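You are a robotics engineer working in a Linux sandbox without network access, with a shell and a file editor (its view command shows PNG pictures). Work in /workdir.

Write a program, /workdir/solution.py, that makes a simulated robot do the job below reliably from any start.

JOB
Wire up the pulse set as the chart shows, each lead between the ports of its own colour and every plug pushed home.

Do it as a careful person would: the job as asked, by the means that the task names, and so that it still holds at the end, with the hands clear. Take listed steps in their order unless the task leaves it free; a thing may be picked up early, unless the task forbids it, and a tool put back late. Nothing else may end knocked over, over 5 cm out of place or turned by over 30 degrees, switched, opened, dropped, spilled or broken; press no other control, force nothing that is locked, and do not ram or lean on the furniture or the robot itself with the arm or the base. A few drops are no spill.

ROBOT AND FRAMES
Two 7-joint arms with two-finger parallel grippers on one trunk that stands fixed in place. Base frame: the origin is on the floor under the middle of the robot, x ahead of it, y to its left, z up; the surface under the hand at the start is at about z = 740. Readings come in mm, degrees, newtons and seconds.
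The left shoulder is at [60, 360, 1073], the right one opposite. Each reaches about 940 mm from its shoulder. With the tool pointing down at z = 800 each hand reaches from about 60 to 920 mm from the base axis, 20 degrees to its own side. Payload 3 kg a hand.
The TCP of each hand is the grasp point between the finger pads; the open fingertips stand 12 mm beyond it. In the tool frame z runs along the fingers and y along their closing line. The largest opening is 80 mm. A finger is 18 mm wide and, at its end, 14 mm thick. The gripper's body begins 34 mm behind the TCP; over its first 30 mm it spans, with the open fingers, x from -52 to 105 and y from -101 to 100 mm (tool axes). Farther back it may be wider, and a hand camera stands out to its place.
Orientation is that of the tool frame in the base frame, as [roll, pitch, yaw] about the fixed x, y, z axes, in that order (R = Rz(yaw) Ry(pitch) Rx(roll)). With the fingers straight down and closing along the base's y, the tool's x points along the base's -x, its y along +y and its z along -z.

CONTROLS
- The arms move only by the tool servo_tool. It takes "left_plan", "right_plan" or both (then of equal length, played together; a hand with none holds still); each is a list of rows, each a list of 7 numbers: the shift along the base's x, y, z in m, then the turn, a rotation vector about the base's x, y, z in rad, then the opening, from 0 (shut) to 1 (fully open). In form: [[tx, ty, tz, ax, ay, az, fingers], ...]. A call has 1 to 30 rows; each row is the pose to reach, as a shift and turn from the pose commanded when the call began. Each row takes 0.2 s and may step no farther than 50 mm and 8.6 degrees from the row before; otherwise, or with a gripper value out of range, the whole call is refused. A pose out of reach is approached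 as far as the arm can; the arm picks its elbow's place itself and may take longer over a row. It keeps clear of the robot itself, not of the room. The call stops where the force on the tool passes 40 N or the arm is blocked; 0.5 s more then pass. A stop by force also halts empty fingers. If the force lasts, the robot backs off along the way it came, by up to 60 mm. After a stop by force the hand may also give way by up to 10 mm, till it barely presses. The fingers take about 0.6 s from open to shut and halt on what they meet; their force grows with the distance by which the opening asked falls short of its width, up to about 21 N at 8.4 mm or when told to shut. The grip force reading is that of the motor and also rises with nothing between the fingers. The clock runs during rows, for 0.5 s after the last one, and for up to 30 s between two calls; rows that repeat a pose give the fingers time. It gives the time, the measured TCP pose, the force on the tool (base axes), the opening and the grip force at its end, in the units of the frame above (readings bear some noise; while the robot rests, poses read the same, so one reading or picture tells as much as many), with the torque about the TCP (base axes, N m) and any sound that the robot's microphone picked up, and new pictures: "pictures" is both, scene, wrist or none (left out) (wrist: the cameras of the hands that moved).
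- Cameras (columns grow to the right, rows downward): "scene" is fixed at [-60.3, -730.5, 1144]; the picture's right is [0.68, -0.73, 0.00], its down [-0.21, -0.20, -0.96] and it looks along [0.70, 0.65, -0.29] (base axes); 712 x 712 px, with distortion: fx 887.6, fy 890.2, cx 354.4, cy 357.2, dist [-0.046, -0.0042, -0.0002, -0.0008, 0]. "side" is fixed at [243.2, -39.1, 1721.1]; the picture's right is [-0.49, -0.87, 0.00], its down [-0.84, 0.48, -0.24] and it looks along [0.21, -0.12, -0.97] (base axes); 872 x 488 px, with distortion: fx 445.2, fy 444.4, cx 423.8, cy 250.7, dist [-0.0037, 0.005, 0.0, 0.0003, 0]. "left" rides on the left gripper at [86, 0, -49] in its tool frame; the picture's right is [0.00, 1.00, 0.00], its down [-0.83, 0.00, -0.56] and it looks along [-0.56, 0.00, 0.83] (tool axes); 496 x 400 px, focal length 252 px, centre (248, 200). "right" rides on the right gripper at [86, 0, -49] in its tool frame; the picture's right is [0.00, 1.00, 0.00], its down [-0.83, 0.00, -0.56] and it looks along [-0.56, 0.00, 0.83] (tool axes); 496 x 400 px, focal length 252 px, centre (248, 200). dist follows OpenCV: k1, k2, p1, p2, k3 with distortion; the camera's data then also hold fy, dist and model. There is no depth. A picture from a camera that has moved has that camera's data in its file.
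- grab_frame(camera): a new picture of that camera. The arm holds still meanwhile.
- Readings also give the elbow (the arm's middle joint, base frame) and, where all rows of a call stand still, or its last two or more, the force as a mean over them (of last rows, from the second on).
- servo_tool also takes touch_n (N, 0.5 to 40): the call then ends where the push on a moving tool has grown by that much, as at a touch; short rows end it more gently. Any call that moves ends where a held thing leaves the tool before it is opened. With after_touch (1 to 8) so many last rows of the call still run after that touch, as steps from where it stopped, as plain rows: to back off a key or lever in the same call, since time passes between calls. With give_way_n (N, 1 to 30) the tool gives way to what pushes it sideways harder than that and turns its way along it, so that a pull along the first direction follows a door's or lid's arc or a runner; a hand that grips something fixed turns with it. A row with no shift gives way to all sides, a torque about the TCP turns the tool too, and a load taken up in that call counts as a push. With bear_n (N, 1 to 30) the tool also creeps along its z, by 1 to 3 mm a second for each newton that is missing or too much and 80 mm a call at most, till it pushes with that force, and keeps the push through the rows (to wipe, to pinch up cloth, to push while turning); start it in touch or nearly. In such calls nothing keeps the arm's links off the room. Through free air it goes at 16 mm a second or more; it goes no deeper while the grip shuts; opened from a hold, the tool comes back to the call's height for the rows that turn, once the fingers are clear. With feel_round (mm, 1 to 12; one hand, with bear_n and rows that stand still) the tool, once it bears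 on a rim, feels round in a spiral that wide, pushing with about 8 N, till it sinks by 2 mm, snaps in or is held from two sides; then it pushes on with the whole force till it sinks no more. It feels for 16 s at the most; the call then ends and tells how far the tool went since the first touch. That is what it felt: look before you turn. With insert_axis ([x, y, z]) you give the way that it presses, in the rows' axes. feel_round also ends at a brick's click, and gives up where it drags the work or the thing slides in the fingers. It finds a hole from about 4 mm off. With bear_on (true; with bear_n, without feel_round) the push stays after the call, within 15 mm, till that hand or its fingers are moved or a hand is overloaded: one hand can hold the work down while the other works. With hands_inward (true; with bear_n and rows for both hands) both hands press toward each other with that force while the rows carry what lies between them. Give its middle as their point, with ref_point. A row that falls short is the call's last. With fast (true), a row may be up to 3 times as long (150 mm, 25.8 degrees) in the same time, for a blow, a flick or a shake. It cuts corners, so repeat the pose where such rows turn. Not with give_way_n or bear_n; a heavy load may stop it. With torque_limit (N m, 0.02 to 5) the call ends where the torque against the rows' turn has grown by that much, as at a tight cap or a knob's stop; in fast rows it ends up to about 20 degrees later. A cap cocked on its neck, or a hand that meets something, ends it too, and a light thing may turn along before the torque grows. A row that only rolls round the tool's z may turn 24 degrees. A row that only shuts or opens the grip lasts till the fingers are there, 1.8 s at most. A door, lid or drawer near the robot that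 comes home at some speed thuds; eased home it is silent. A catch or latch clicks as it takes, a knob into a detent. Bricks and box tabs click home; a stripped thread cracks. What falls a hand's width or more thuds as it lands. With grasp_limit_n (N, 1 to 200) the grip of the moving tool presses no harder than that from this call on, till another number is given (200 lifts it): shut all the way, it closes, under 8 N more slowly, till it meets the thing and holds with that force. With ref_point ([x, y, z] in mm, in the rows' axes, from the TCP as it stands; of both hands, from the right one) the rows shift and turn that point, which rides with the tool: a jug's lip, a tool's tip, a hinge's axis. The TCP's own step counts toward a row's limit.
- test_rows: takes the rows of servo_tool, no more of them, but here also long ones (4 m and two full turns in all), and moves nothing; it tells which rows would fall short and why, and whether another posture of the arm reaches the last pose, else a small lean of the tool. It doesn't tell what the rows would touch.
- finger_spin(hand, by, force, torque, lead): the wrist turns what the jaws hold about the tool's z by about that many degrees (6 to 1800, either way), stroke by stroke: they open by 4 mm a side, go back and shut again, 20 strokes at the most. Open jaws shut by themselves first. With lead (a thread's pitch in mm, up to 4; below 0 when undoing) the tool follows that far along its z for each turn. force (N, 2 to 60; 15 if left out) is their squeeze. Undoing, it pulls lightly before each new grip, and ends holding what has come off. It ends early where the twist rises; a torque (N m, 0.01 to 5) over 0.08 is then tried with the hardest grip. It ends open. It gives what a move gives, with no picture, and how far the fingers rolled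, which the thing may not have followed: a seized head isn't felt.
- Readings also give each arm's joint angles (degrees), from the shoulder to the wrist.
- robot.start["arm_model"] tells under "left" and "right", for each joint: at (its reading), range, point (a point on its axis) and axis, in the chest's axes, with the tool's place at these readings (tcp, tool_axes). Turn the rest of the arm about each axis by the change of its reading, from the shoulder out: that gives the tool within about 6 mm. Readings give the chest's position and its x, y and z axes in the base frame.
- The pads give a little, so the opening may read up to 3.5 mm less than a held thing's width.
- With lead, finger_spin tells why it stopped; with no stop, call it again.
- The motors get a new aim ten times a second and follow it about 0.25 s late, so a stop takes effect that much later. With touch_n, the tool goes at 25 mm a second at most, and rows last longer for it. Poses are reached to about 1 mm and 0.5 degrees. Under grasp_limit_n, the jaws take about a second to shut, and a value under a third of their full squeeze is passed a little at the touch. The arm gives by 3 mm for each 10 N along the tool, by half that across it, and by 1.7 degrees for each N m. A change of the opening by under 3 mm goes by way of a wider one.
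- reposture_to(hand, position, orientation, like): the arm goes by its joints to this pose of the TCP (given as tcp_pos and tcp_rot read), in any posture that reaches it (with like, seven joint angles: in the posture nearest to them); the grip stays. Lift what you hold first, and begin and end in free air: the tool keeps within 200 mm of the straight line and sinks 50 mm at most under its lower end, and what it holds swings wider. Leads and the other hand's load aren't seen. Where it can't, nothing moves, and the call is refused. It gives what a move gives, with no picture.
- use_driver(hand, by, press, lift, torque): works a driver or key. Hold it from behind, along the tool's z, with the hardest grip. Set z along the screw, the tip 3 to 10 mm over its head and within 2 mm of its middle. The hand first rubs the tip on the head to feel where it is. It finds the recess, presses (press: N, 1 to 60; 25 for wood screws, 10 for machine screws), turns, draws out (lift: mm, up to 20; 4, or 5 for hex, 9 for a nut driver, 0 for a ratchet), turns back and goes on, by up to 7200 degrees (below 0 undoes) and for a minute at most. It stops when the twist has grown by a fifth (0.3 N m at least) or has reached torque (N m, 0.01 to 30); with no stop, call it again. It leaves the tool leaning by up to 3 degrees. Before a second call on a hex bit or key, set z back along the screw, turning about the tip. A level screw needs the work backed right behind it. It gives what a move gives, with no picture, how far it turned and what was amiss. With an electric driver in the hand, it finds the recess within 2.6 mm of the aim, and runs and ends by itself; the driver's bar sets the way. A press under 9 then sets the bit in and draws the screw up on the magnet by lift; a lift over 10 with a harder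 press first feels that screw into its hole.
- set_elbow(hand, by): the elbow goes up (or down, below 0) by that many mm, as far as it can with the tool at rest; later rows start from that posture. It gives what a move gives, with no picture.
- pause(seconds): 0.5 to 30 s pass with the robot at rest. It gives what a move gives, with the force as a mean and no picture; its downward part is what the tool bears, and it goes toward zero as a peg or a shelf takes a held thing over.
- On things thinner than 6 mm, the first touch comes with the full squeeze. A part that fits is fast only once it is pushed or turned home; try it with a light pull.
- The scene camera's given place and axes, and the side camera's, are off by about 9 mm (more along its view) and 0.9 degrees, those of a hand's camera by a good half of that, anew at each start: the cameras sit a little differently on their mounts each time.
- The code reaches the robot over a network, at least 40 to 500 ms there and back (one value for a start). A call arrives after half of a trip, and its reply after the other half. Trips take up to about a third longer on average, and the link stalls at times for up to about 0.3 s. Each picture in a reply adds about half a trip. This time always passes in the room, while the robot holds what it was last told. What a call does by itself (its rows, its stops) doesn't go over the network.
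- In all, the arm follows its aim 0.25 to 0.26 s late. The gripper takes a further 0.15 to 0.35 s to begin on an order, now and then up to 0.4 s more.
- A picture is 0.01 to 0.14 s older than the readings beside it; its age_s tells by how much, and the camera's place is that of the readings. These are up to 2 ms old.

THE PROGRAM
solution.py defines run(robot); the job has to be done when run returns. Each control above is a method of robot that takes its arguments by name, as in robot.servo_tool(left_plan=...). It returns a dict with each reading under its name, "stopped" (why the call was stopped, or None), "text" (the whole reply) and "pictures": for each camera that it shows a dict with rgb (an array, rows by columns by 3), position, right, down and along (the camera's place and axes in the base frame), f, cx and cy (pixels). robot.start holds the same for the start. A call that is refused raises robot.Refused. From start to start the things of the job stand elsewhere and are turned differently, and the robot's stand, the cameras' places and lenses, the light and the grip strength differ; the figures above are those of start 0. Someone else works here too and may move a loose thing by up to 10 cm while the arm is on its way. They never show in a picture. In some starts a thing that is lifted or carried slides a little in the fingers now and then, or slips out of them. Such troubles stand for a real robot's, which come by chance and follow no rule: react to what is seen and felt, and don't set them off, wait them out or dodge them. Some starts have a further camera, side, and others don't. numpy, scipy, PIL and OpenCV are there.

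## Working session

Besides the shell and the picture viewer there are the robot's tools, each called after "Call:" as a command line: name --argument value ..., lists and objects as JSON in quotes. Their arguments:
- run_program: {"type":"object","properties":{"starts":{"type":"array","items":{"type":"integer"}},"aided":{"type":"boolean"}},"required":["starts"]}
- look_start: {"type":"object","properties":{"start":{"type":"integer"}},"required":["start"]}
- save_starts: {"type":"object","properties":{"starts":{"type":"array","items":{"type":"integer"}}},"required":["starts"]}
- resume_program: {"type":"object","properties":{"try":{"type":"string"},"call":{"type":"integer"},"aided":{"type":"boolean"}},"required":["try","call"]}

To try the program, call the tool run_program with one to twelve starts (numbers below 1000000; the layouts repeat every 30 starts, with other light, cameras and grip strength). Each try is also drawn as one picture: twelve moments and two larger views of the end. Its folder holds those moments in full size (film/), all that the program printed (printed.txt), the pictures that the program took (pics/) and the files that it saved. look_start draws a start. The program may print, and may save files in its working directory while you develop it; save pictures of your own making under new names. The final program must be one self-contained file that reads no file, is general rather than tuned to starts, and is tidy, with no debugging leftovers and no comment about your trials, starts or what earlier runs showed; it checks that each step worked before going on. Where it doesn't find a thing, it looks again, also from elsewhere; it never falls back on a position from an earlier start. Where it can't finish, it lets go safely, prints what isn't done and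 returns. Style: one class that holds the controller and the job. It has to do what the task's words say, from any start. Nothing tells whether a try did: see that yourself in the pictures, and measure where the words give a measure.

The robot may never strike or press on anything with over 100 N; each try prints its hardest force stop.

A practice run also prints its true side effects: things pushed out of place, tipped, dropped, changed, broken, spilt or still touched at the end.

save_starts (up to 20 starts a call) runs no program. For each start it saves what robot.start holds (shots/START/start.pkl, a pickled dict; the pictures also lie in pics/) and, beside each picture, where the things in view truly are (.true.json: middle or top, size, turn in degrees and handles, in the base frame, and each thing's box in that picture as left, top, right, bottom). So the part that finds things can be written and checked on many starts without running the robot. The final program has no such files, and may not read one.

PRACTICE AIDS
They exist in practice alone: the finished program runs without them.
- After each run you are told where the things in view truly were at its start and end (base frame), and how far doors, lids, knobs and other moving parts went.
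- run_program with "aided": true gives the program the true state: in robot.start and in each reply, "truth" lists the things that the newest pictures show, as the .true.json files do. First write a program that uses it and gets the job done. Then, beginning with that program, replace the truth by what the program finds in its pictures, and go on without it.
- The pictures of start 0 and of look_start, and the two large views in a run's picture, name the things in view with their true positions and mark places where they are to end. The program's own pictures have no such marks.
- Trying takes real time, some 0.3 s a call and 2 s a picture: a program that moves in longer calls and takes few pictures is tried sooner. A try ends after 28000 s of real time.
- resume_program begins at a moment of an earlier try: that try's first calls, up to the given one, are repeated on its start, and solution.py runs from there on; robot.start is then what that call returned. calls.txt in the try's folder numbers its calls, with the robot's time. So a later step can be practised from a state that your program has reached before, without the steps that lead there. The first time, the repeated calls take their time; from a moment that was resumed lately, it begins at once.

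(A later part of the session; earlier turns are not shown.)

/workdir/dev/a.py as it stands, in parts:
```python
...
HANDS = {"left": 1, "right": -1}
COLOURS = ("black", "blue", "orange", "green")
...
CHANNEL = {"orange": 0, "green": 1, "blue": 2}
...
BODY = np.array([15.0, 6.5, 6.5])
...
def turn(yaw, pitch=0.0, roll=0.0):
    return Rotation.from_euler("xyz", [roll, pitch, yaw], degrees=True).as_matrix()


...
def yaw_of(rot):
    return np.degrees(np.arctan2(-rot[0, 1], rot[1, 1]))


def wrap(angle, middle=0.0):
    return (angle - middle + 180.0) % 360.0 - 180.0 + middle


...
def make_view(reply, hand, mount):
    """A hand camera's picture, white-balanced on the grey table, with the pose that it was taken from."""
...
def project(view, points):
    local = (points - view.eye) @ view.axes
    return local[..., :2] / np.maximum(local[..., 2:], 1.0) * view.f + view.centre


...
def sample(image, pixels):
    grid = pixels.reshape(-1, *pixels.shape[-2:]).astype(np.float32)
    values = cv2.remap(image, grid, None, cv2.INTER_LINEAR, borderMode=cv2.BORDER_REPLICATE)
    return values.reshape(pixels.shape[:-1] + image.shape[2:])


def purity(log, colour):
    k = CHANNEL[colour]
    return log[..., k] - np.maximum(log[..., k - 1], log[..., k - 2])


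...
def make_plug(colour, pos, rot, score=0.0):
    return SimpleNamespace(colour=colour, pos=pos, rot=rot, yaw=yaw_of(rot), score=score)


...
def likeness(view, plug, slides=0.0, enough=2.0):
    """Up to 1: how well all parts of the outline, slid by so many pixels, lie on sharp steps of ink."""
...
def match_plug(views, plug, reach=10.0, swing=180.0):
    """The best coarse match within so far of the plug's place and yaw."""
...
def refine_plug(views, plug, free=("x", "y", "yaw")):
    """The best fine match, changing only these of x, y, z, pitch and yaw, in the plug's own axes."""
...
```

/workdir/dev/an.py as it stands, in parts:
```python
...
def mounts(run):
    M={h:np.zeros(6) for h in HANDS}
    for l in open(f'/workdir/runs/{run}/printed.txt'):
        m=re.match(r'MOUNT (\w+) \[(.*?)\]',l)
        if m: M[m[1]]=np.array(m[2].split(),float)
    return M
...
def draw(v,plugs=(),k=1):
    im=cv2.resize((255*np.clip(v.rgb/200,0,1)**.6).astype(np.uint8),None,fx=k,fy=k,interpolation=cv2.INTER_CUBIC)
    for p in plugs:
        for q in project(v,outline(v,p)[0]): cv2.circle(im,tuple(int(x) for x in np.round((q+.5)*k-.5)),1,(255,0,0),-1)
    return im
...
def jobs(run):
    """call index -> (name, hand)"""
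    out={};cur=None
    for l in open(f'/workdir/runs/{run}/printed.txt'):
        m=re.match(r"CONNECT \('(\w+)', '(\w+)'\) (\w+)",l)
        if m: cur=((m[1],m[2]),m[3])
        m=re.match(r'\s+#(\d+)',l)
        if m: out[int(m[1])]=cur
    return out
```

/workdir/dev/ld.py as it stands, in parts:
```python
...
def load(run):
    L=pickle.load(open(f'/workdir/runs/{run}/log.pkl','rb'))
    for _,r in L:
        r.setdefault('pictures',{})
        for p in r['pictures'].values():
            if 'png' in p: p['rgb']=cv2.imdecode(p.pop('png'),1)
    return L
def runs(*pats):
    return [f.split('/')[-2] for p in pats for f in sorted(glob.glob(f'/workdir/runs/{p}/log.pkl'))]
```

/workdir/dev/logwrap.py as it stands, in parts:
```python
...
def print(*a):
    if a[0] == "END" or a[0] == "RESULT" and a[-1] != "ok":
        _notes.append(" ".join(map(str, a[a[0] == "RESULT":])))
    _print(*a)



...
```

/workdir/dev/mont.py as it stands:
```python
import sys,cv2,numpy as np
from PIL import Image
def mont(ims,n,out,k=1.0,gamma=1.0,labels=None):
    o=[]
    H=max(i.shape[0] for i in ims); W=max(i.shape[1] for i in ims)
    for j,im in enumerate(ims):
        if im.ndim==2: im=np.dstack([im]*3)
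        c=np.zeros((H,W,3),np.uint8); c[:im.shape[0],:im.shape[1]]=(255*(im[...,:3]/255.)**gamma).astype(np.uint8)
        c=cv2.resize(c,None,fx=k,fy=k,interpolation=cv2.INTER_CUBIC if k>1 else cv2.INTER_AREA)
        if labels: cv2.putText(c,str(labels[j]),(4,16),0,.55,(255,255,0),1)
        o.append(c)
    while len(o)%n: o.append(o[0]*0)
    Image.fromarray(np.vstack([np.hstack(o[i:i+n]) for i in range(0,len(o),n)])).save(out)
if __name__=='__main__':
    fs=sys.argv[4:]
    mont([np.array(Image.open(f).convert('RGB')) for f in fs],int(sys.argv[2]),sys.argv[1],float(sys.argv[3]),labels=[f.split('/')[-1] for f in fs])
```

View /workdir/dev/m.png

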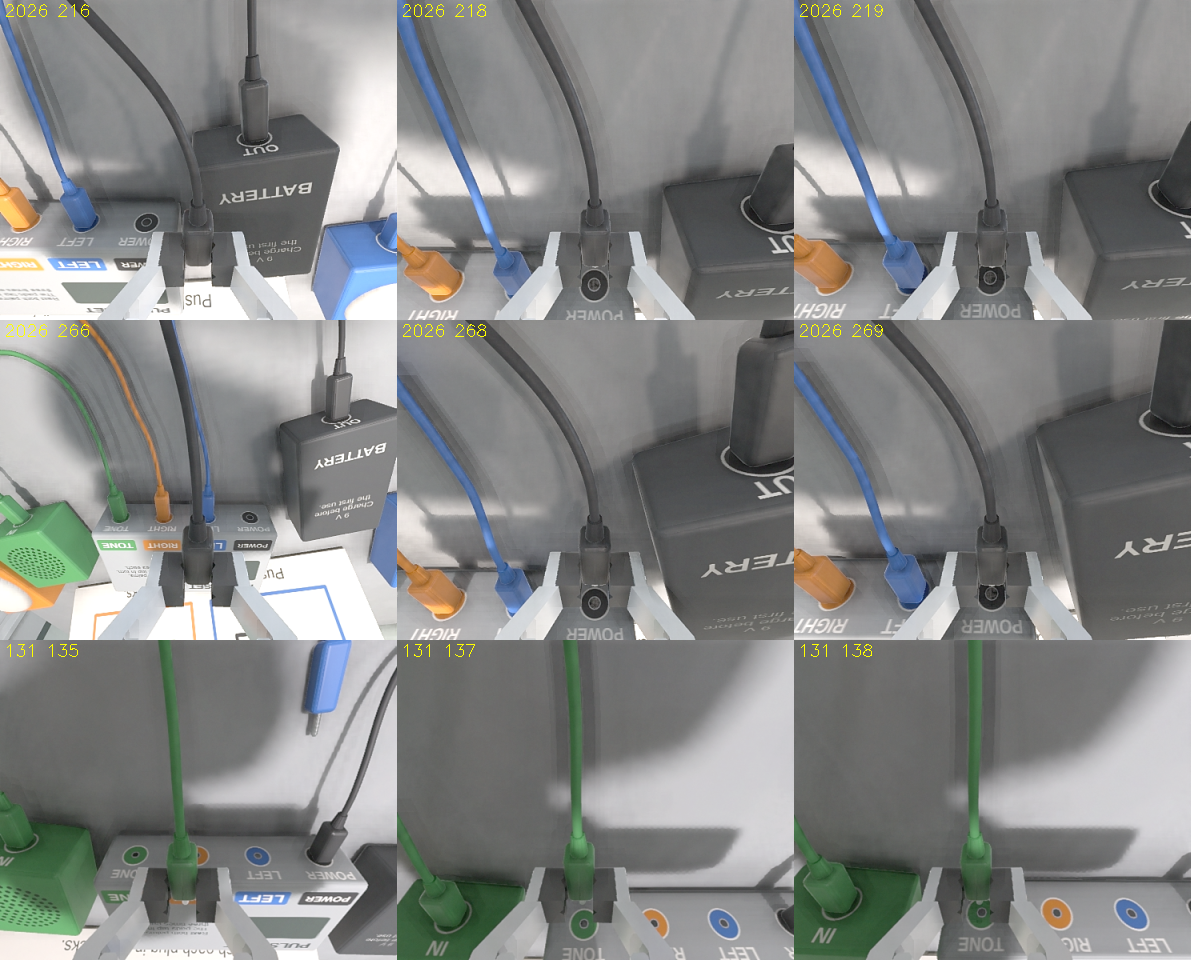

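```bash
cd /workdir/dev; cp a.py a_031.py; cp b.py b_031.py; cat ld.py; cat > an10.py <<'EOF'
from an import *
import pickle
def covered(view, plug):
    top=np.array(list(product(np.arange(-10,13.1,1),np.arange(-5,5.1,1),[BODY[2]])))
    log=sample(view.log,project(view,plug.pos+top@plug.rot.T))
    p=np.array([np.full(len(log),0.22)]+[purity(log,c) for c in COLOURS[1:]])
    return np.mean(p.argmax(axis=0)!=COLOURS.index(plug.colour))
out=[]
for run in runs(*sys.argv[1:]):
    L=load(run); M=mounts(run); k=0
    for l in open(f'/workdir/runs/{run}/printed.txt'):
        m=re.match(r"CONNECT \('(\w+)', '(\w+)'\) (\w+)",l)
        if m: c,h=m[1],m[3]; rec=dict(run=run,c=c,h=h,lu=[]); out.append(rec)
        m=re.match(r'\s+#(\d+) (\S+)',l)
        if m: k=int(m[1]); tag=m[2]
        if m and tag.startswith(('line_up>look','sight_port>look')): rec['lu'].append(k)
        m=re.match(r'PLUG \[(.*?)\] (\S+)',l)
        if m:
            p=make_plug(c,np.array(m[1].split(),float),turn(float(m[2]))); rec.update(near=k,plug=p,cov=covered(make_view(L[k][1],h,M[h]),p))
        m=re.match(r'HELD \[(.*?)\] \[(.*?)\] (\S+)',l)
        if m:
            v=make_view(L[k][1],h,M[h]); hp=np.array(m[2].split(),float)
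            hr=(turn(wrap(2*(p.yaw-yaw_of(v.rot)))/2)@v.rot).T@p.rot
            rec.update(grip=k,hp=hp,hr=hr,gs=float(m[3]),cov2=covered(v,make_plug(c,v.pos+v.rot@hp,v.rot@hr)))
pickle.dump(out,open('picks.pkl','wb'))
out=[r for r in out if 'cov' in r]
print(len(out))
for r in out:
    if r['cov']>0.02 or r.get('cov2',0)>0.06: print(r['run'],r['near'],r['c'],round(r['cov'],2),round(r.get('cov2',-1),2),r.get('gs'))
EOF
OMP_NUM_THREADS=1 python3 an10.py 025 026 027 028 029 030 031 | tail -50
```

```text
import pickle,cv2,glob
def load(run):
    L=pickle.load(open(f'/workdir/runs/{run}/log.pkl','rb'))
    for _,r in L:
        r.setdefault('pictures',{})
        for p in r['pictures'].values():
            if 'png' in p: p['rgb']=cv2.imdecode(p.pop('png'),1)
    return L
def runs(*pats):
    return [f.split('/')[-2] for p in pats for f in sorted(glob.glob(f'/workdir/runs/{p}/log.pkl'))]
0
```

```bash
cd /workdir; cat > dev/an11.py <<'EOF'
import re,sys,glob,numpy as np,collections
D=collections.defaultdict(list)
for f in sorted(sum((glob.glob(f'/workdir/runs/{p}*/printed.txt') for p in sys.argv[1:]),[])):
    for m in re.finditer(r'#(\d+) (\S+) \S+ \w \[(.*?)\] \[.*?\] F \[(.*?)\] o (\S+)',open(f).read()):
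        F=np.array(m[4].split(','),float); z=float(m[3].split(',')[2])
        if z>800: D[m[2]].append((np.linalg.norm(F),f.split('/')[-2][:3]+'_'+f.split('/')[-2][9:],int(m[1])))
for k,v in D.items():
    a=np.array([x[0] for x in v]); print(k,len(v),np.percentile(a,[50,90,99]).round(1),[(round(float(x[0]),1),)+x[1:] for x in sorted(v)[::-1][:5] if x[0]>1.9])
EOF
python3 dev/an11.py 025 026 027 028 029 030 031
```

```text
use>park>move 124 [0.8 1.3 1.5] []
wire_up>park>move 29 [0.7 1.  1.4] []
calibrate>look>move 331 [0.4 0.7 0.9] []
search>look>move 190 [0.5 0.7 0.9] []
sight_plug>look>move 249 [0.5 0.8 1. ] []
connect>pick>move 238 [0.8 1.2 1.7] [(2.1, '029_22', 128)]
pick>rise>move 235 [0.8 1.3 1.7] []
sight_port>look>move 245 [0.4 0.6 0.9] [(3.4, '025_8', 207)]
plug_in>line_up>move 235 [0.8 1.2 1.7] [(1.9, '025_8', 209)]
let_go>rise>move 244 [0.7 1.2 1.8] [(2.2, '031_1009', 186), (2.0, '025_8', 223)]
look_over>look>move 213 [0.5 0.8 1. ] []
park>rise>move 5 [0.8 1.5 1.5] []
run>park>move 29 [0.8 1.3 1.6] []
tow>look>move 6 [0.6 0.8 0.8] []
pick>tow>move 6 [1.  1.2 1.3] []
back_out>let_go>move 7 [0.2 0.4 0.5] []
park>move>move 58 [0.8 1.4 3.3] [(5.3, '030_8', 295)]
look>move>move 720 [0.5 0.8 1. ] [(5.8, '030_8', 294), (3.0, '030_1', 395), (2.1, '030_8', 285)]
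pick>move>move 76 [0.8 1.3 1.5] []
rise>move>move 225 [0.7 1.3 5.2] [(5.6, '030_8', 293), (5.5, '030_1', 405), (5.4, '030_1', 408), (4.5, '030_1', 398), (4.2, '030_1', 394)]
drop>move>move 16 [0.2 0.4 0.4] []
let_go>move>move 25 [0.3 0.4 0.5] []
line_up>move>move 70 [0.7 1.3 3.9] [(4.3, '030_1', 396), (3.7, '030_8', 286)]
put_down>move>move 54 [0.9 1.6 5.5] [(6.9, '030_1', 402), (4.3, '030_1', 399), (4.1, '030_1', 406), (3.1, '030_1', 409)]
tow>move>move 5 [0.5 0.9 0.9] []
move>move>move 2 [0.1 0.2 0.2] []
put_down>rise>move 8 [0.5 1.1 1.2] []
back_out>put_down>move 9 [0.8 1.5 1.5] []
pick>look>move 2 [0.6 0.7 0.7] []
```

```bash
cd /workdir/dev; OMP_NUM_THREADS=1 python3 an10.py '025*' '028*' '029*' '030*' '031*' | tail -50; grep -A22 '#281 ' ../runs/030_start8/printed.txt | grep '#' | cut -c1-170; grep -E '#(29[0-6]) ' ../runs/030_start8/printed.txt | cut -c1-170;  grep -E '#(20[4-9]|22[0-4]) ' ../runs/025_start8/printed.txt | cut -c1-170; grep -E '#(18[0-9]|19[0-3]) ' ../runs/031_start1009/printed.txt | cut -c1-170
```

```text
314
025_start15 72 green 0.02 0.01 0.66
025_start8 200 blue 0.2 0.33 0.62
029_start23 128 black 0.0 0.06 0.52
029_start26 74 green 0.02 0.1 0.6
029_start26 151 blue 0.01 0.06 0.52
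030_start1 389 green 0.17 0.05 0.7
030_start1 516 black 0.07 -1 None
030_start3 294 black 0.05 0.03 0.39
030_start8 263 blue 0.01 0.25 0.37
030_start8 279 blue 0.55 0.43 0.22
031_start38 201 blue 0.19 0.34 0.7
031_start64 129 green 0.11 0.12 0.58
   #281 pinch>move>move 648.6 l [536.3, -81.5, 757.2] [180.0, 4.1, 154.7] F [-0.2, 0.4, 0.4] o 24.5 {'touch_n': 4}
   #282 pinch>move>move 650.0 l [536.5, -81.4, 757.0] [180.0, 4.1, 154.7] F [0.12, 0.13, 0.14] o 12.5 
   #283 look>move>move 651.1 l [536.4, -81.5, 757.0] [180.0, 4.1, 154.7] F [0.65, 0.48, 0.32] o 12.5 {'pictures': 'wrist'}
   #284 rise>move>move 653.0 l [536.7, -81.0, 820.7] [-179.9, 4.1, 154.7] F [-0.1, -0.6, -0.3] o 12.4 
   #285 look>move>move 654.8 l [589.8, -31.1, 820.3] [180.0, -0.1, -178.9] F [-1.0, -1.47, -1.18] o 12.4 {'pictures': 'wrist'}
   #286 line_up>move>move 657.3 l [567.9, 8.3, 819.5] [-179.9, 4.0, -179.8] F [-0.5, -3.3, -1.6] o 12.4 
   #287 look>move>move 660.0 l [569.5, 9.1, 775.8] [180.0, 4.0, -179.7] F [0.22, -0.4, -0.02] o 12.4 {'pictures': 'wrist', 'touch_n': 4}
   #288 rise>move>move 661.5 l [569.5, 10.2, 820.2] [180.0, 4.0, -179.7] F [-1.2, -1.2, -1.2] o 12.4 
   #289 put_down>move>move 662.7 l [545.9, 7.5, 820.5] [180.0, 4.0, -179.7] F [1.2, 0.1, -0.3] o 12.4 
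   #290 put_down>move>move 665.8 l [546.3, 9.6, 763.2] [180.0, 4.0, -179.7] F [-0.2, -0.7, -0.8] o 12.4 {'touch_n': 3}
   #291 put_down>move>move 667.8 l [545.9, 7.6, 757.7] [180.0, 4.0, -179.7] F [-0.6, 0.4, -0.2] o 12.4 {'touch_n': 2}
   #292 let_go>move>move 669.0 l [545.9, 7.6, 757.7] [180.0, 4.0, -179.7] F [0.08, 0.21, 0.04] o 24.3 
   #293 rise>move>move 671.5 l [547.4, 7.0, 888.6] [179.9, 4.0, -179.6] F [1.3, -2.1, -5.0] o 24.8 
   #294 look>move>move 673.3 l [613.2, 67.6, 890.1] [179.8, -8.2, 179.9] F [-1.67, -3.87, -3.98] o 80.1 {'pictures': 'wrist'}
   #295 park>move>move 680.4 l [420.5, 482.0, 961.6] [179.9, 0.0, -179.6] F [0.5, -1.6, -5.0] o 80.1 
   #296 look>move>move 685.0 r [601.7, -16.5, 817.7] [179.8, 0.1, 140.9] F [0.44, 0.34, -0.17] o 24.0 {'pictures': 'wrist'}
   #290 put_down>move>move 665.8 l [546.3, 9.6, 763.2] [180.0, 4.0, -179.7] F [-0.2, -0.7, -0.8] o 12.4 {'touch_n': 3}
   #291 put_down>move>move 667.8 l [545.9, 7.6, 757.7] [180.0, 4.0, -179.7] F [-0.6, 0.4, -0.2] o 12.4 {'touch_n': 2}
   #292 let_go>move>move 669.0 l [545.9, 7.6, 757.7] [180.0, 4.0, -179.7] F [0.08, 0.21, 0.04] o 24.3 
   #293 rise>move>move 671.5 l [547.4, 7.0, 888.6] [179.9, 4.0, -179.6] F [1.3, -2.1, -5.0] o 24.8 
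   #294 look>move>move 673.3 l [613.2, 67.6, 890.1] [179.8, -8.2, 179.9] F [-1.67, -3.87, -3.98] o 80.1 {'pictures': 'wrist'}
   #295 park>move>move 680.4 l [420.5, 482.0, 961.6] [179.9, 0.0, -179.6] F [0.5, -1.6, -5.0] o 80.1 
   #296 look>move>move 685.0 r [601.7, -16.5, 817.7] [179.8, 0.1, 140.9] F [0.44, 0.34, -0.17] o 24.0 {'pictures': 'wrist'}
   #204 pick>look>move 477.6 r [476.5, -13.8, 758.0] [179.9, 2.9, -177.7] F [0.03, -0.21, 1.58] o 12.5 {'pictures': 'wrist'}
   #205 pick>rise>move 479.4 r [476.3, -14.4, 818.7] [179.9, 2.8, -177.8] F [0.5, 0.2, -0.7] o 12.5 
   #206 sight_port>look>move 481.6 r [583.1, -33.4, 819.9] [-179.9, 0.3, -177.1] F [-0.27, 0.22, -0.33] o 12.5 {'pictures': 'wrist'}
   #207 sight_port>look>move 484.8 r [578.0, 46.8, 819.6] [-179.9, 0.0, -176.7] F [-1.22, -2.53, -1.91] o 12.5 {'pictures': 'wrist'}
   #208 sight_port>look>move 488.8 r [550.6, -49.4, 876.0] [179.8, -0.2, -177.1] F [-0.23, -0.14, -0.49] o 12.5 {'pictures': 'wrist'}
   #209 plug_in>line_up>move 492.3 r [564.4, 9.6, 819.3] [-179.8, 2.9, -179.3] F [-1.3, -1.4, 0.1] o 12.5 
   #220 plug_in>push_home>move 515.1 r [605.4, 10.5, 778.2] [179.9, -0.3, -179.5] F [-14.22, -2.75, 8.81] o 12.4 {'bear_n': 8.5}
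   #221 connect>plug_in>move 516.9 r [604.9, 10.2, 777.3] [180.0, 2.7, -178.7] F [-1.8, 1.1, 0.1] o 12.4 
   #222 plug_in>let_go>move 518.5 r [605.3, 9.7, 777.2] [-179.9, 2.7, -179.3] F [-2.18, 1.41, 0.17] o 24.3 
   #223 let_go>rise>move 519.9 r [605.1, 9.0, 819.6] [179.9, 2.6, -179.4] F [-1.4, -0.4, -1.3] o 24.3 
   #224 look_over>look>move 522.2 r [550.3, -179.7, 891.5] [-179.9, -7.9, -179.6] F [-0.17, -0.58, 0.55] o 80.1 {'pictures': 'wrist'}
   #180 plug_in>push_home>move 505.8 r [525.0, 99.7, 775.8] [179.9, 4.1, -179.7] F [-4.5, 0.2, 1.2] o 12.0 
   #181 plug_in>push_home>move 508.7 r [527.0, 99.5, 776.4] [179.9, 2.4, -179.7] F [-6.06, -2.91, 4.06] o 12.0 {'bear_n': 4.0}
   #182 plug_in>push_home>move 511.6 r [531.4, 99.9, 776.5] [179.9, 1.8, -179.7] F [-6.68, -2.78, 5.8] o 12.0 {'bear_n': 6.0}
   #183 plug_in>push_home>move 514.3 r [532.8, 100.3, 776.5] [179.9, 1.8, -179.7] F [-10.14, -2.78, 6.93] o 12.0 {'bear_n': 7.0}
   #184 connect>plug_in>move 515.9 r [532.8, 100.3, 776.6] [180.0, 1.6, -179.6] F [-2.3, 1.5, 2.5] o 12.0 
   #185 plug_in>let_go>move 517.1 r [533.6, 98.7, 775.3] [180.0, 1.6, -179.6] F [-0.83, 0.61, 0.73] o 23.9 
   #186 let_go>rise>move 519.6 r [534.1, 98.7, 890.3] [180.0, 1.6, -179.6] F [-0.4, 2.0, 0.9] o 23.9 
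   #187 sight_plug>look>move 521.5 r [466.3, 98.5, 819.5] [179.9, 0.0, -167.8] F [-0.08, 0.02, -0.16] o 23.9 {'pictures': 'wrist'}
   #188 connect>pick>move 523.4 r [479.2, 55.8, 820.4] [179.8, 3.7, -167.8] F [0.5, -0.3, -0.9] o 23.9 
   #189 pick>look>move 525.9 r [483.3, 57.0, 789.4] [179.8, 3.7, -167.7] F [0.13, 0.0, 0.04] o 23.9 {'pictures': 'wrist', 'touch_n': 4}
   #190 pick>pinch>move 529.0 r [483.0, 55.9, 762.2] [-179.9, 4.1, -167.3] F [0.6, 0.6, 0.3] o 23.9 {'touch_n': 4}
   #191 pick>pinch>move 530.7 r [482.6, 56.9, 757.5] [-179.9, 4.1, -167.3] F [-0.9, 0.3, 0.3] o 23.9 {'touch_n': 4}
   #192 pick>pinch>move 532.3 r [482.6, 56.9, 757.5] [-179.9, 4.1, -167.3] F [0.22, -0.02, -0.1] o 11.8 
   #193 pick>look>move 533.6 r [482.6, 56.9, 757.5] [-179.9, 4.1, -167.3] F [-0.1, -0.3, -0.06] o 11.8 {'pictures': 'wrist'}
```

```bash
cd /workdir/dev; export OMP_NUM_THREADS=1; python3 - <<'EOF'
from an import *
ims=[];lab=[]
for run,ks in (('025_start8',(200,204,207)),('030_start1',(389,393,395)),('030_start8',(279,283,294)),('031_start38',(201,205,207)),('031_start64',(129,133,135))):
    L=load(run); M=mounts(run)
    for k in ks:
        h=[h for h in HANDS if h in L[k][1]['pictures']][0]
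        ims.append(draw(make_view(L[k][1],h,M[h]))[130:400,50:450]); lab.append('%s %d'%(run,k))
mont(ims,3,'m.png',1,1,lab)
EOF
```

```text
(no output)
```

View /workdir/dev/m.png

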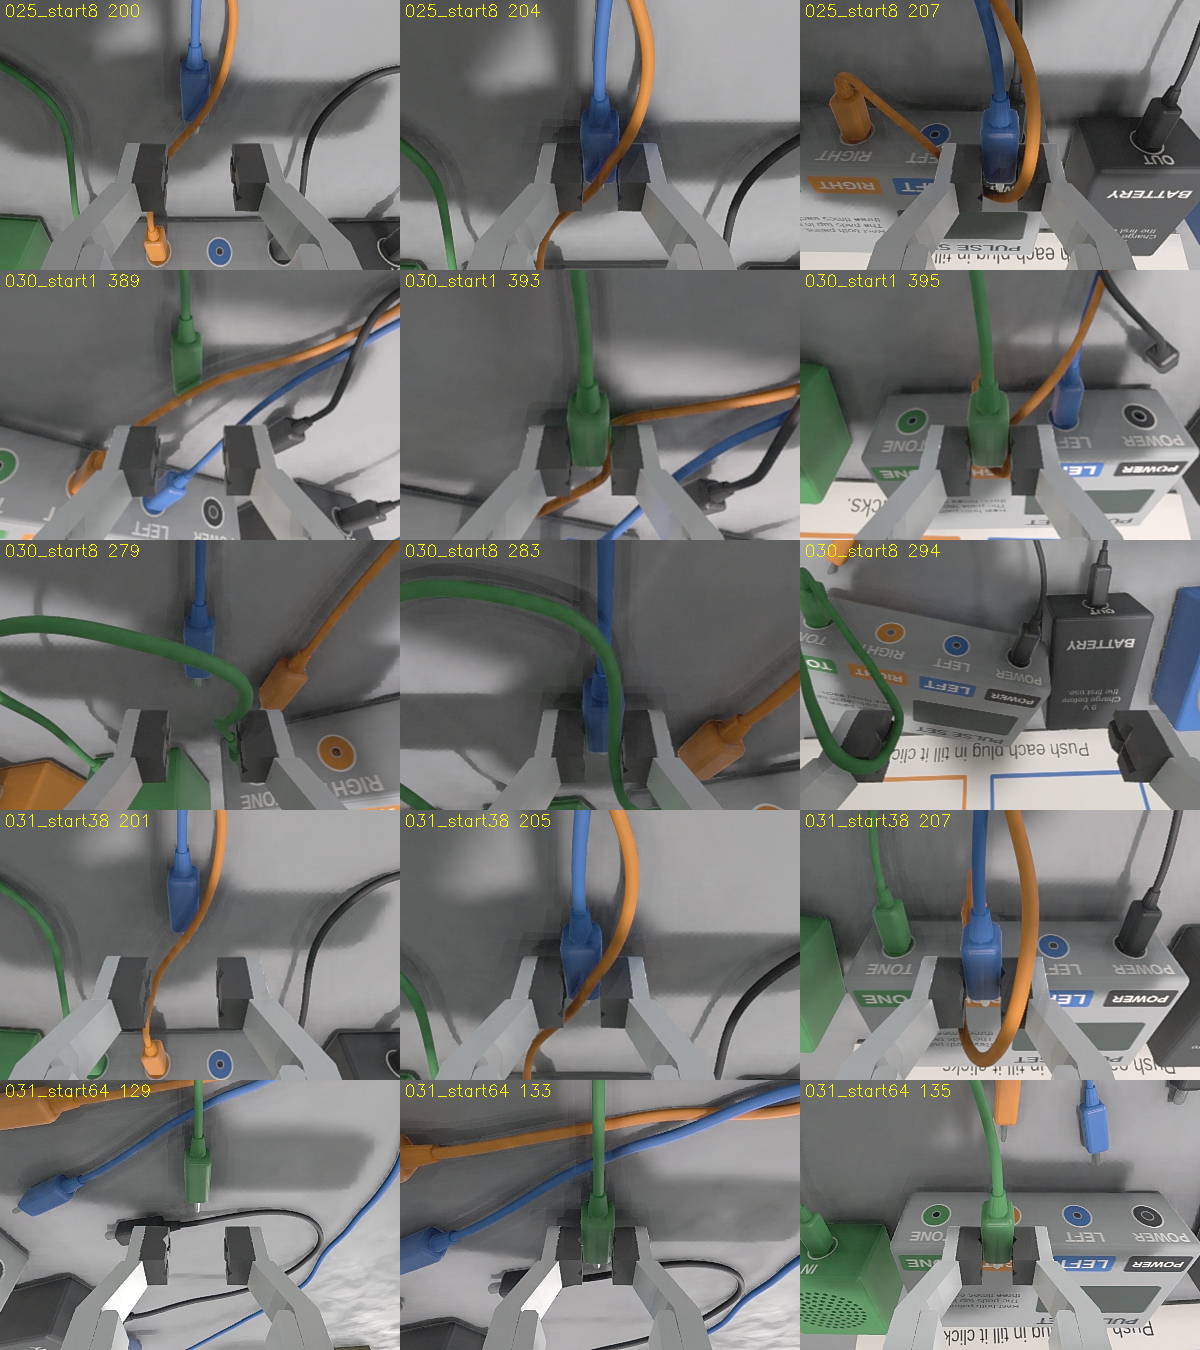

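```bash
cd /workdir/dev; export OMP_NUM_THREADS=1; grep -h '^TOW' ../runs/0[23]*/printed.txt | awk '{print $(NF-1),$NF}' | sort | uniq -c | tr '\n' ';'; cat > an12.py <<'EOF'
from an import *
import pickle
def crossed(view, plug):
    top=np.array(list(product(range(-8,26),range(-4,5),[BODY[2]])))
    log=sample(view.log,project(view,plug.pos+top@plug.rot.T))
    f=np.any([purity(log,c)>0.3 for c in CHANNEL if c!=plug.colour],axis=0)
    body=log[top[:,0]<12]
    d=0 if plug.colour=='black' else ((purity(body,plug.colour)<0.15)&(body.max(axis=1)<np.median(body.max(axis=1)))).sum()
    return f.sum(),d
P=pickle.load(open('picks.pkl','rb')); cur=None; res=[]
for r in P:
    if r['run']!=cur: cur=r['run']; L=load(cur); M=mounts(cur)
    if 'near' not in r: continue
    h=r['h']; f=crossed(make_view(L[r['near']][1],h,M[h]),r['plug'])
    if sum(f)>0: print('X',cur,r['near'],r['c'],f)
    if 'grip' in r:
        ks=[]
        for k in range(r['grip']+1,len(L)):
            if 'sight_plug' in L[k][0] or 'let_go' in L[k][0]: break
            if h in L[k][1]['pictures'] and L[k][1][h+'_opening']>9: ks.append(k)
        out=[]
        for k in ks:
            v=make_view(L[k][1],h,M[h]); p=make_plug(r['c'],v.pos+v.rot@r['hp'],v.rot@r['hr'])
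            g=refine_plug([v],match_plug([v],p,5,0),('x','y'))
            out.append((k,*((g.pos-p.pos)@p.rot)[:2].round(1),round(g.score,2),round(likeness(v,p),2)))
        res.append((cur,r['c'],r['gs'],out))
pickle.dump(res,open('slide.pkl','wb'))
for cur,c,gs,out in res:
    if any(abs(o[1])>1.2 or abs(o[2])>.8 or o[3]-o[4]>0.1 for o in out): print(cur,c,gs,out[-3:])
EOF
python3 an12.py | cut -c1-200
```

```text
      2 False 20.0;      1 False 20.2;      2 True 12.0;      1 True 12.1;      2 True 12.2;      2 True 12.3;      1 True 12.4;      1 True 12.6;      1 True 2.2;      1 True 2.6;X 025_start8 200 blue (80, 8)
X 029_start19 179 black (35, 0)
X 029_start22 154 black (67, 0)
X 030_start1 389 green (57, 6)
X 030_start1 516 black (78, 0)
X 030_start3 96 green (10, 0)
X 030_start3 294 black (80, 0)
X 030_start8 263 blue (18, 0)
X 030_start8 279 blue (103, 68)
X 031_start1009 165 black (54, 0)
X 031_start38 201 blue (81, 7)
025_start15 green 0.66 [(78, 0.8, 0.4, 0.32, 0.32), (80, 4.9, 0.5, 0.47, 0.53), (81, -0.5, 0.5, 0.54, 0.45)]
025_start15 orange 0.7 [(105, 1.1, 0.2, 0.39, 0.38), (107, 1.5, 0.2, 0.57, 0.51), (108, 0.6, 0.2, 0.55, 0.55)]
025_start15 orange 0.75 [(156, -0.5, 0.1, 0.71, 0.6), (158, 0.3, 0.0, 0.67, 0.65), (159, -0.4, -0.1, 0.58, 0.58)]
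025_start15 blue 0.65 [(181, -1.3, -0.0, 0.59, 0.58), (183, -1.4, -0.1, 0.65, 0.62), (184, -1.9, -0.2, 0.62, 0.44)]
025_start8 blue 0.62 [(208, -0.4, 0.6, 0.43, 0.39), (210, 0.2, 0.3, 0.77, 0.76), (211, 0.1, 0.2, 0.77, 0.76)]
025_start9 green 0.72 [(106, 0.2, -0.3, 0.55, 0.55), (108, -0.3, -0.2, 0.63, 0.6), (109, 1.3, -0.4, 0.58, 0.58)]
028_start17 black 0.48 [(27, 1.8, 0.1, 0.42, 0.36), (29, 0.8, 0.1, 0.57, 0.54), (30, 0.5, -0.2, 0.58, 0.57)]
028_start20 orange 0.76 [(105, 0.6, 0.3, 0.53, 0.53), (107, 0.1, 0.1, 0.6, 0.6), (108, 1.3, 0.2, 0.64, 0.61)]
029_start18 black 0.48 [(51, -0.7, 0.3, 0.62, 0.55), (53, 0.0, 0.3, 0.58, 0.52), (54, -0.6, 0.3, 0.53, 0.42)]
029_start21 orange 0.74 [(186, 0.2, 0.1, 0.73, 0.62), (188, 0.1, -0.1, 0.71, 0.71), (189, -0.1, -0.1, 0.67, 0.65)]
029_start21 blue 0.64 [(212, -2.2, 0.1, 0.6, 0.54), (214, -1.3, 0.3, 0.68, 0.58), (215, -1.3, 0.2, 0.7, 0.58)]
029_start22 blue 0.75 [(57, 0.7, 0.1, 0.51, 0.46), (59, 1.3, 0.0, 0.56, 0.55), (60, 0.2, 0.1, 0.61, 0.61)]
029_start22 orange 0.69 [(108, -0.1, 0.1, 0.51, 0.49), (110, -1.6, -0.2, 0.6, 0.54), (111, -1.5, -0.2, 0.63, 0.57)]
029_start22 black 0.36 [(160, 1.7, 0.2, 0.58, 0.52), (162, 2.0, -0.0, 0.6, 0.51), (163, 1.8, -0.0, 0.59, 0.5)]
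029_start23 blue 0.66 [(157, -0.4, -0.2, 0.55, 0.54), (159, -1.6, -0.1, 0.58, 0.51), (160, -1.7, -0.1, 0.59, 0.52)]
029_start23 green 0.68 [(184, 0.6, -0.3, 0.48, 0.46), (186, 1.3, -0.2, 0.53, 0.55), (187, 0.4, -0.2, 0.6, 0.62)]
029_start24 blue 0.69 [(54, 0.4, 0.1, 0.52, 0.52), (56, -0.6, 0.1, 0.58, 0.57), (57, 1.5, -0.0, 0.59, 0.57)]
029_start25 blue 0.71 [(74, 0.4, 0.4, 0.56, 0.57), (76, -0.1, 0.0, 0.61, 0.61), (77, 1.4, 0.2, 0.61, 0.61)]
029_start26 black 0.38 [(57, -1.3, 0.2, 0.46, 0.39), (59, -0.9, -0.1, 0.55, 0.54), (60, -1.0, -0.1, 0.56, 0.49)]
029_start26 green 0.6 [(80, 0.5, 0.3, 0.42, 0.44), (82, -1.9, -0.2, 0.57, 0.52), (83, -2.0, -0.3, 0.48, 0.44)]
029_start26 green 0.63 [(132, 4.0, -0.1, 0.35, 0.32), (134, 5.6, 0.1, 0.41, 0.42), (135, 0.5, 0.2, 0.56, 0.54)]
029_start26 blue 0.52 [(157, 1.3, -0.1, 0.53, 0.49), (159, -1.8, -0.0, 0.55, 0.48), (160, -2.4, 0.1, 0.47, 0.33)]
029_start26 orange 0.52 [(184, 1.0, -0.2, 0.67, 0.6), (186, -1.4, 0.1, 0.57, 0.53), (187, -2.1, 0.1, 0.49, 0.41)]
029_start27 green 0.73 [(186, -0.7, -0.1, 0.42, 0.44), (188, 0.6, -0.0, 0.53, 0.53), (189, -1.4, 0.1, 0.57, 0.53)]
029_start28 green 0.71 [(81, -1.4, 0.1, 0.54, 0.51), (83, -0.2, 0.2, 0.59, 0.59), (84, 0.1, 0.2, 0.58, 0.57)]
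030_start0 blue 0.69 [(46, 0.0, 0.1, 0.55, 0.52), (48, 0.9, 0.2, 0.57, 0.58), (49, 1.5, 0.2, 0.62, 0.55)]
030_start0 green 0.59 [(78, -4.8, 0.1, 0.32, 0.28), (80, -4.6, 0.2, 0.43, 0.37), (81, -4.6, 0.1, 0.44, 0.38)]
030_start0 orange 0.59 [(178, 0.4, -0.0, 0.6, 0.49), (180, -0.4, 0.0, 0.48, 0.48), (181, -1.0, 0.0, 0.48, 0.48)]
030_start0 orange 0.57 [(247, 0.5, 0.0, 0.33, 0.37), (249, -1.7, -0.1, 0.44, 0.41), (250, -0.7, 0.0, 0.52, 0.52)]
030_start0 black 0.56 [(273, 0.3, -0.0, 0.51, 0.51), (275, -1.3, 0.0, 0.65, 0.53), (276, -1.0, -0.0, 0.57, 0.55)]
030_start1 orange 0.69 [(75, -4.4, 0.5, 0.34, 0.23), (77, -4.1, 0.3, 0.47, 0.27), (78, -3.5, 0.3, 0.52, 0.31)]
030_start1 black 0.5 [(331, -1.9, 0.3, 0.63, 0.57), (333, -0.9, 0.3, 0.61, 0.6), (334, -2.3, 0.1, 0.64, 0.55)]
030_start2 black 0.49 [(36, 5.8, 0.2, 0.55, 0.25), (38, 5.8, 0.5, 0.59, 0.3), (39, 5.1, 0.3, 0.59, 0.29)]
030_start2 green 0.6 [(94, 3.3, 0.9, 0.29, 0.19), (96, 2.9, 0.9, 0.54, 0.33), (97, 1.0, 0.5, 0.42, 0.41)]
030_start2 green 0.6 [(348, 1.3, 0.0, 0.39, 0.43), (350, -0.1, 0.1, 0.52, 0.52), (351, -0.3, 0.3, 0.57, 0.55)]
030_start3 blue 0.7 [(49, -0.9, 0.1, 0.4, 0.38), (51, 7.4, 0.1, 0.42, 0.49), (52, 1.2, 0.1, 0.52, 0.53)]
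030_start3 green 0.67 [(107, 4.1, -0.1, 0.26, 0.18), (109, 0.9, 0.0, 0.43, 0.4), (110, 0.6, 0.0, 0.47, 0.48)]
030_start3 blue 0.6 [(200, 1.3, 0.2, 0.54, 0.52), (202, 0.0, -0.0, 0.51, 0.51), (203, -1.8, -0.1, 0.42, 0.37)]
030_start3 black 0.39 [(300, -5.1, -0.0, 0.34, 0.5), (302, -1.1, 0.2, 0.48, 0.43), (303, 0.4, 0.1, 0.4, 0.4)]
030_start7 green 0.7 [(73, -2.3, -0.2, 0.43, 0.3), (75, -3.8, -0.3, 0.43, 0.35), (76, -3.7, -0.3, 0.45, 0.41)]
030_start7 orange 0.68 [(152, -0.6, -0.1, 0.72, 0.65), (154, -1.6, -0.2, 0.69, 0.65), (155, -1.5, -0.2, 0.7, 0.62)]
030_start7 blue 0.64 [(183, -0.5, -0.0, 0.6, 0.49), (185, -1.3, -0.4, 0.54, 0.48), (186, -1.7, -0.4, 0.53, 0.49)]
030_start7 black 0.5 [(254, -0.4, -0.1, 0.47, 0.48), (256, 1.5, -0.2, 0.54, 0.5), (257, -0.2, 0.1, 0.51, 0.48)]
030_start7 green 0.63 [(339, -1.3, -0.2, 0.49, 0.46), (341, -1.7, -0.4, 0.6, 0.5), (342, -1.7, -0.5, 0.61, 0.5)]
030_start7 green 0.67 [(430, 1.5, 0.4, 0.44, 0.47), (432, 1.2, 0.2, 0.6, 0.53), (433, 0.6, 0.3, 0.63, 0.59)]
030_start8 black 0.52 [(33, 4.0, 0.1, 0.4, 0.24), (35, 4.7, -0.1, 0.38, 0.23), (36, 5.8, -0.1, 0.38, 0.23)]
030_start8 blue 0.68 [(87, 4.9, 0.4, 0.32, 0.19), (89, 2.6, 0.6, 0.54, 0.37), (90, 2.6, 0.7, 0.37, 0.33)]
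031_start1009 green 0.71 [(103, -0.7, -0.0, 0.46, 0.5), (105, 0.1, 0.3, 0.56, 0.55), (106, -1.3, 0.1, 0.65, 0.57)]
031_start2026 black 0.35 [(216, -1.0, -0.1, 0.43, 0.41), (218, 0.5, -0.0, 0.47, 0.47), (219, -1.7, -0.1, 0.44, 0.37)]
031_start2026 black 0.44 [(307, 0.8, 0.1, 0.47, 0.48), (309, 0.5, 0.0, 0.51, 0.5), (310, -1.7, -0.0, 0.47, 0.41)]
031_start253 orange 0.72 [(208, -1.0, 0.3, 0.47, 0.46), (210, -2.1, 0.0, 0.64, 0.58), (211, -1.3, 0.0, 0.66, 0.6)]
031_start38 green 0.71 [(130, 1.4, -0.2, 0.59, 0.64), (132, 0.6, -0.1, 0.71, 0.72), (133, 0.1, -0.2, 0.7, 0.69)]
031_start38 blue 0.7 [(207, 1.3, -0.1, 0.71, 0.73), (209, 0.4, 0.0, 0.73, 0.74), (210, 0.4, 0.1, 0.73, 0.72)]
031_start5021 green 0.68 [(86, -0.1, -0.2, 0.47, 0.47), (88, -1.4, -0.2, 0.53, 0.47), (89, -1.2, -0.2, 0.59, 0.49)]
031_start64 orange 0.73 [(108, -0.2, 0.1, 0.51, 0.5), (110, -1.8, 0.1, 0.55, 0.52), (111, -1.7, 0.0, 0.59, 0.52)]
031_start64 blue 0.71 [(222, -0.8, -0.0, 0.62, 0.62), (224, -1.4, -0.1, 0.65, 0.6), (225, -1.1, -0.0, 0.67, 0.63)]
```

```bash
cd /workdir/dev; export OMP_NUM_THREADS=1; python3 - <<'EOF'
from an import *
ims=[];lab=[]
for run,k0 in (('029_start19',179),('029_start22',154),('031_start1009',165),('030_start3',294)):
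    L=load(run); M=mounts(run)
    ks=[k for k in range(k0,len(L)) if any(h in L[k][1]['pictures'] for h in HANDS)][:3]
    for k in ks:
        h=[h for h in HANDS if h in L[k][1]['pictures']][0]
        ims.append(draw(make_view(L[k][1],h,M[h]))[130:400,50:450]); lab.append('%s %d'%(run,k))
mont(ims,3,'m.png',1,1,lab)
EOF
```

```text
(no output)
```

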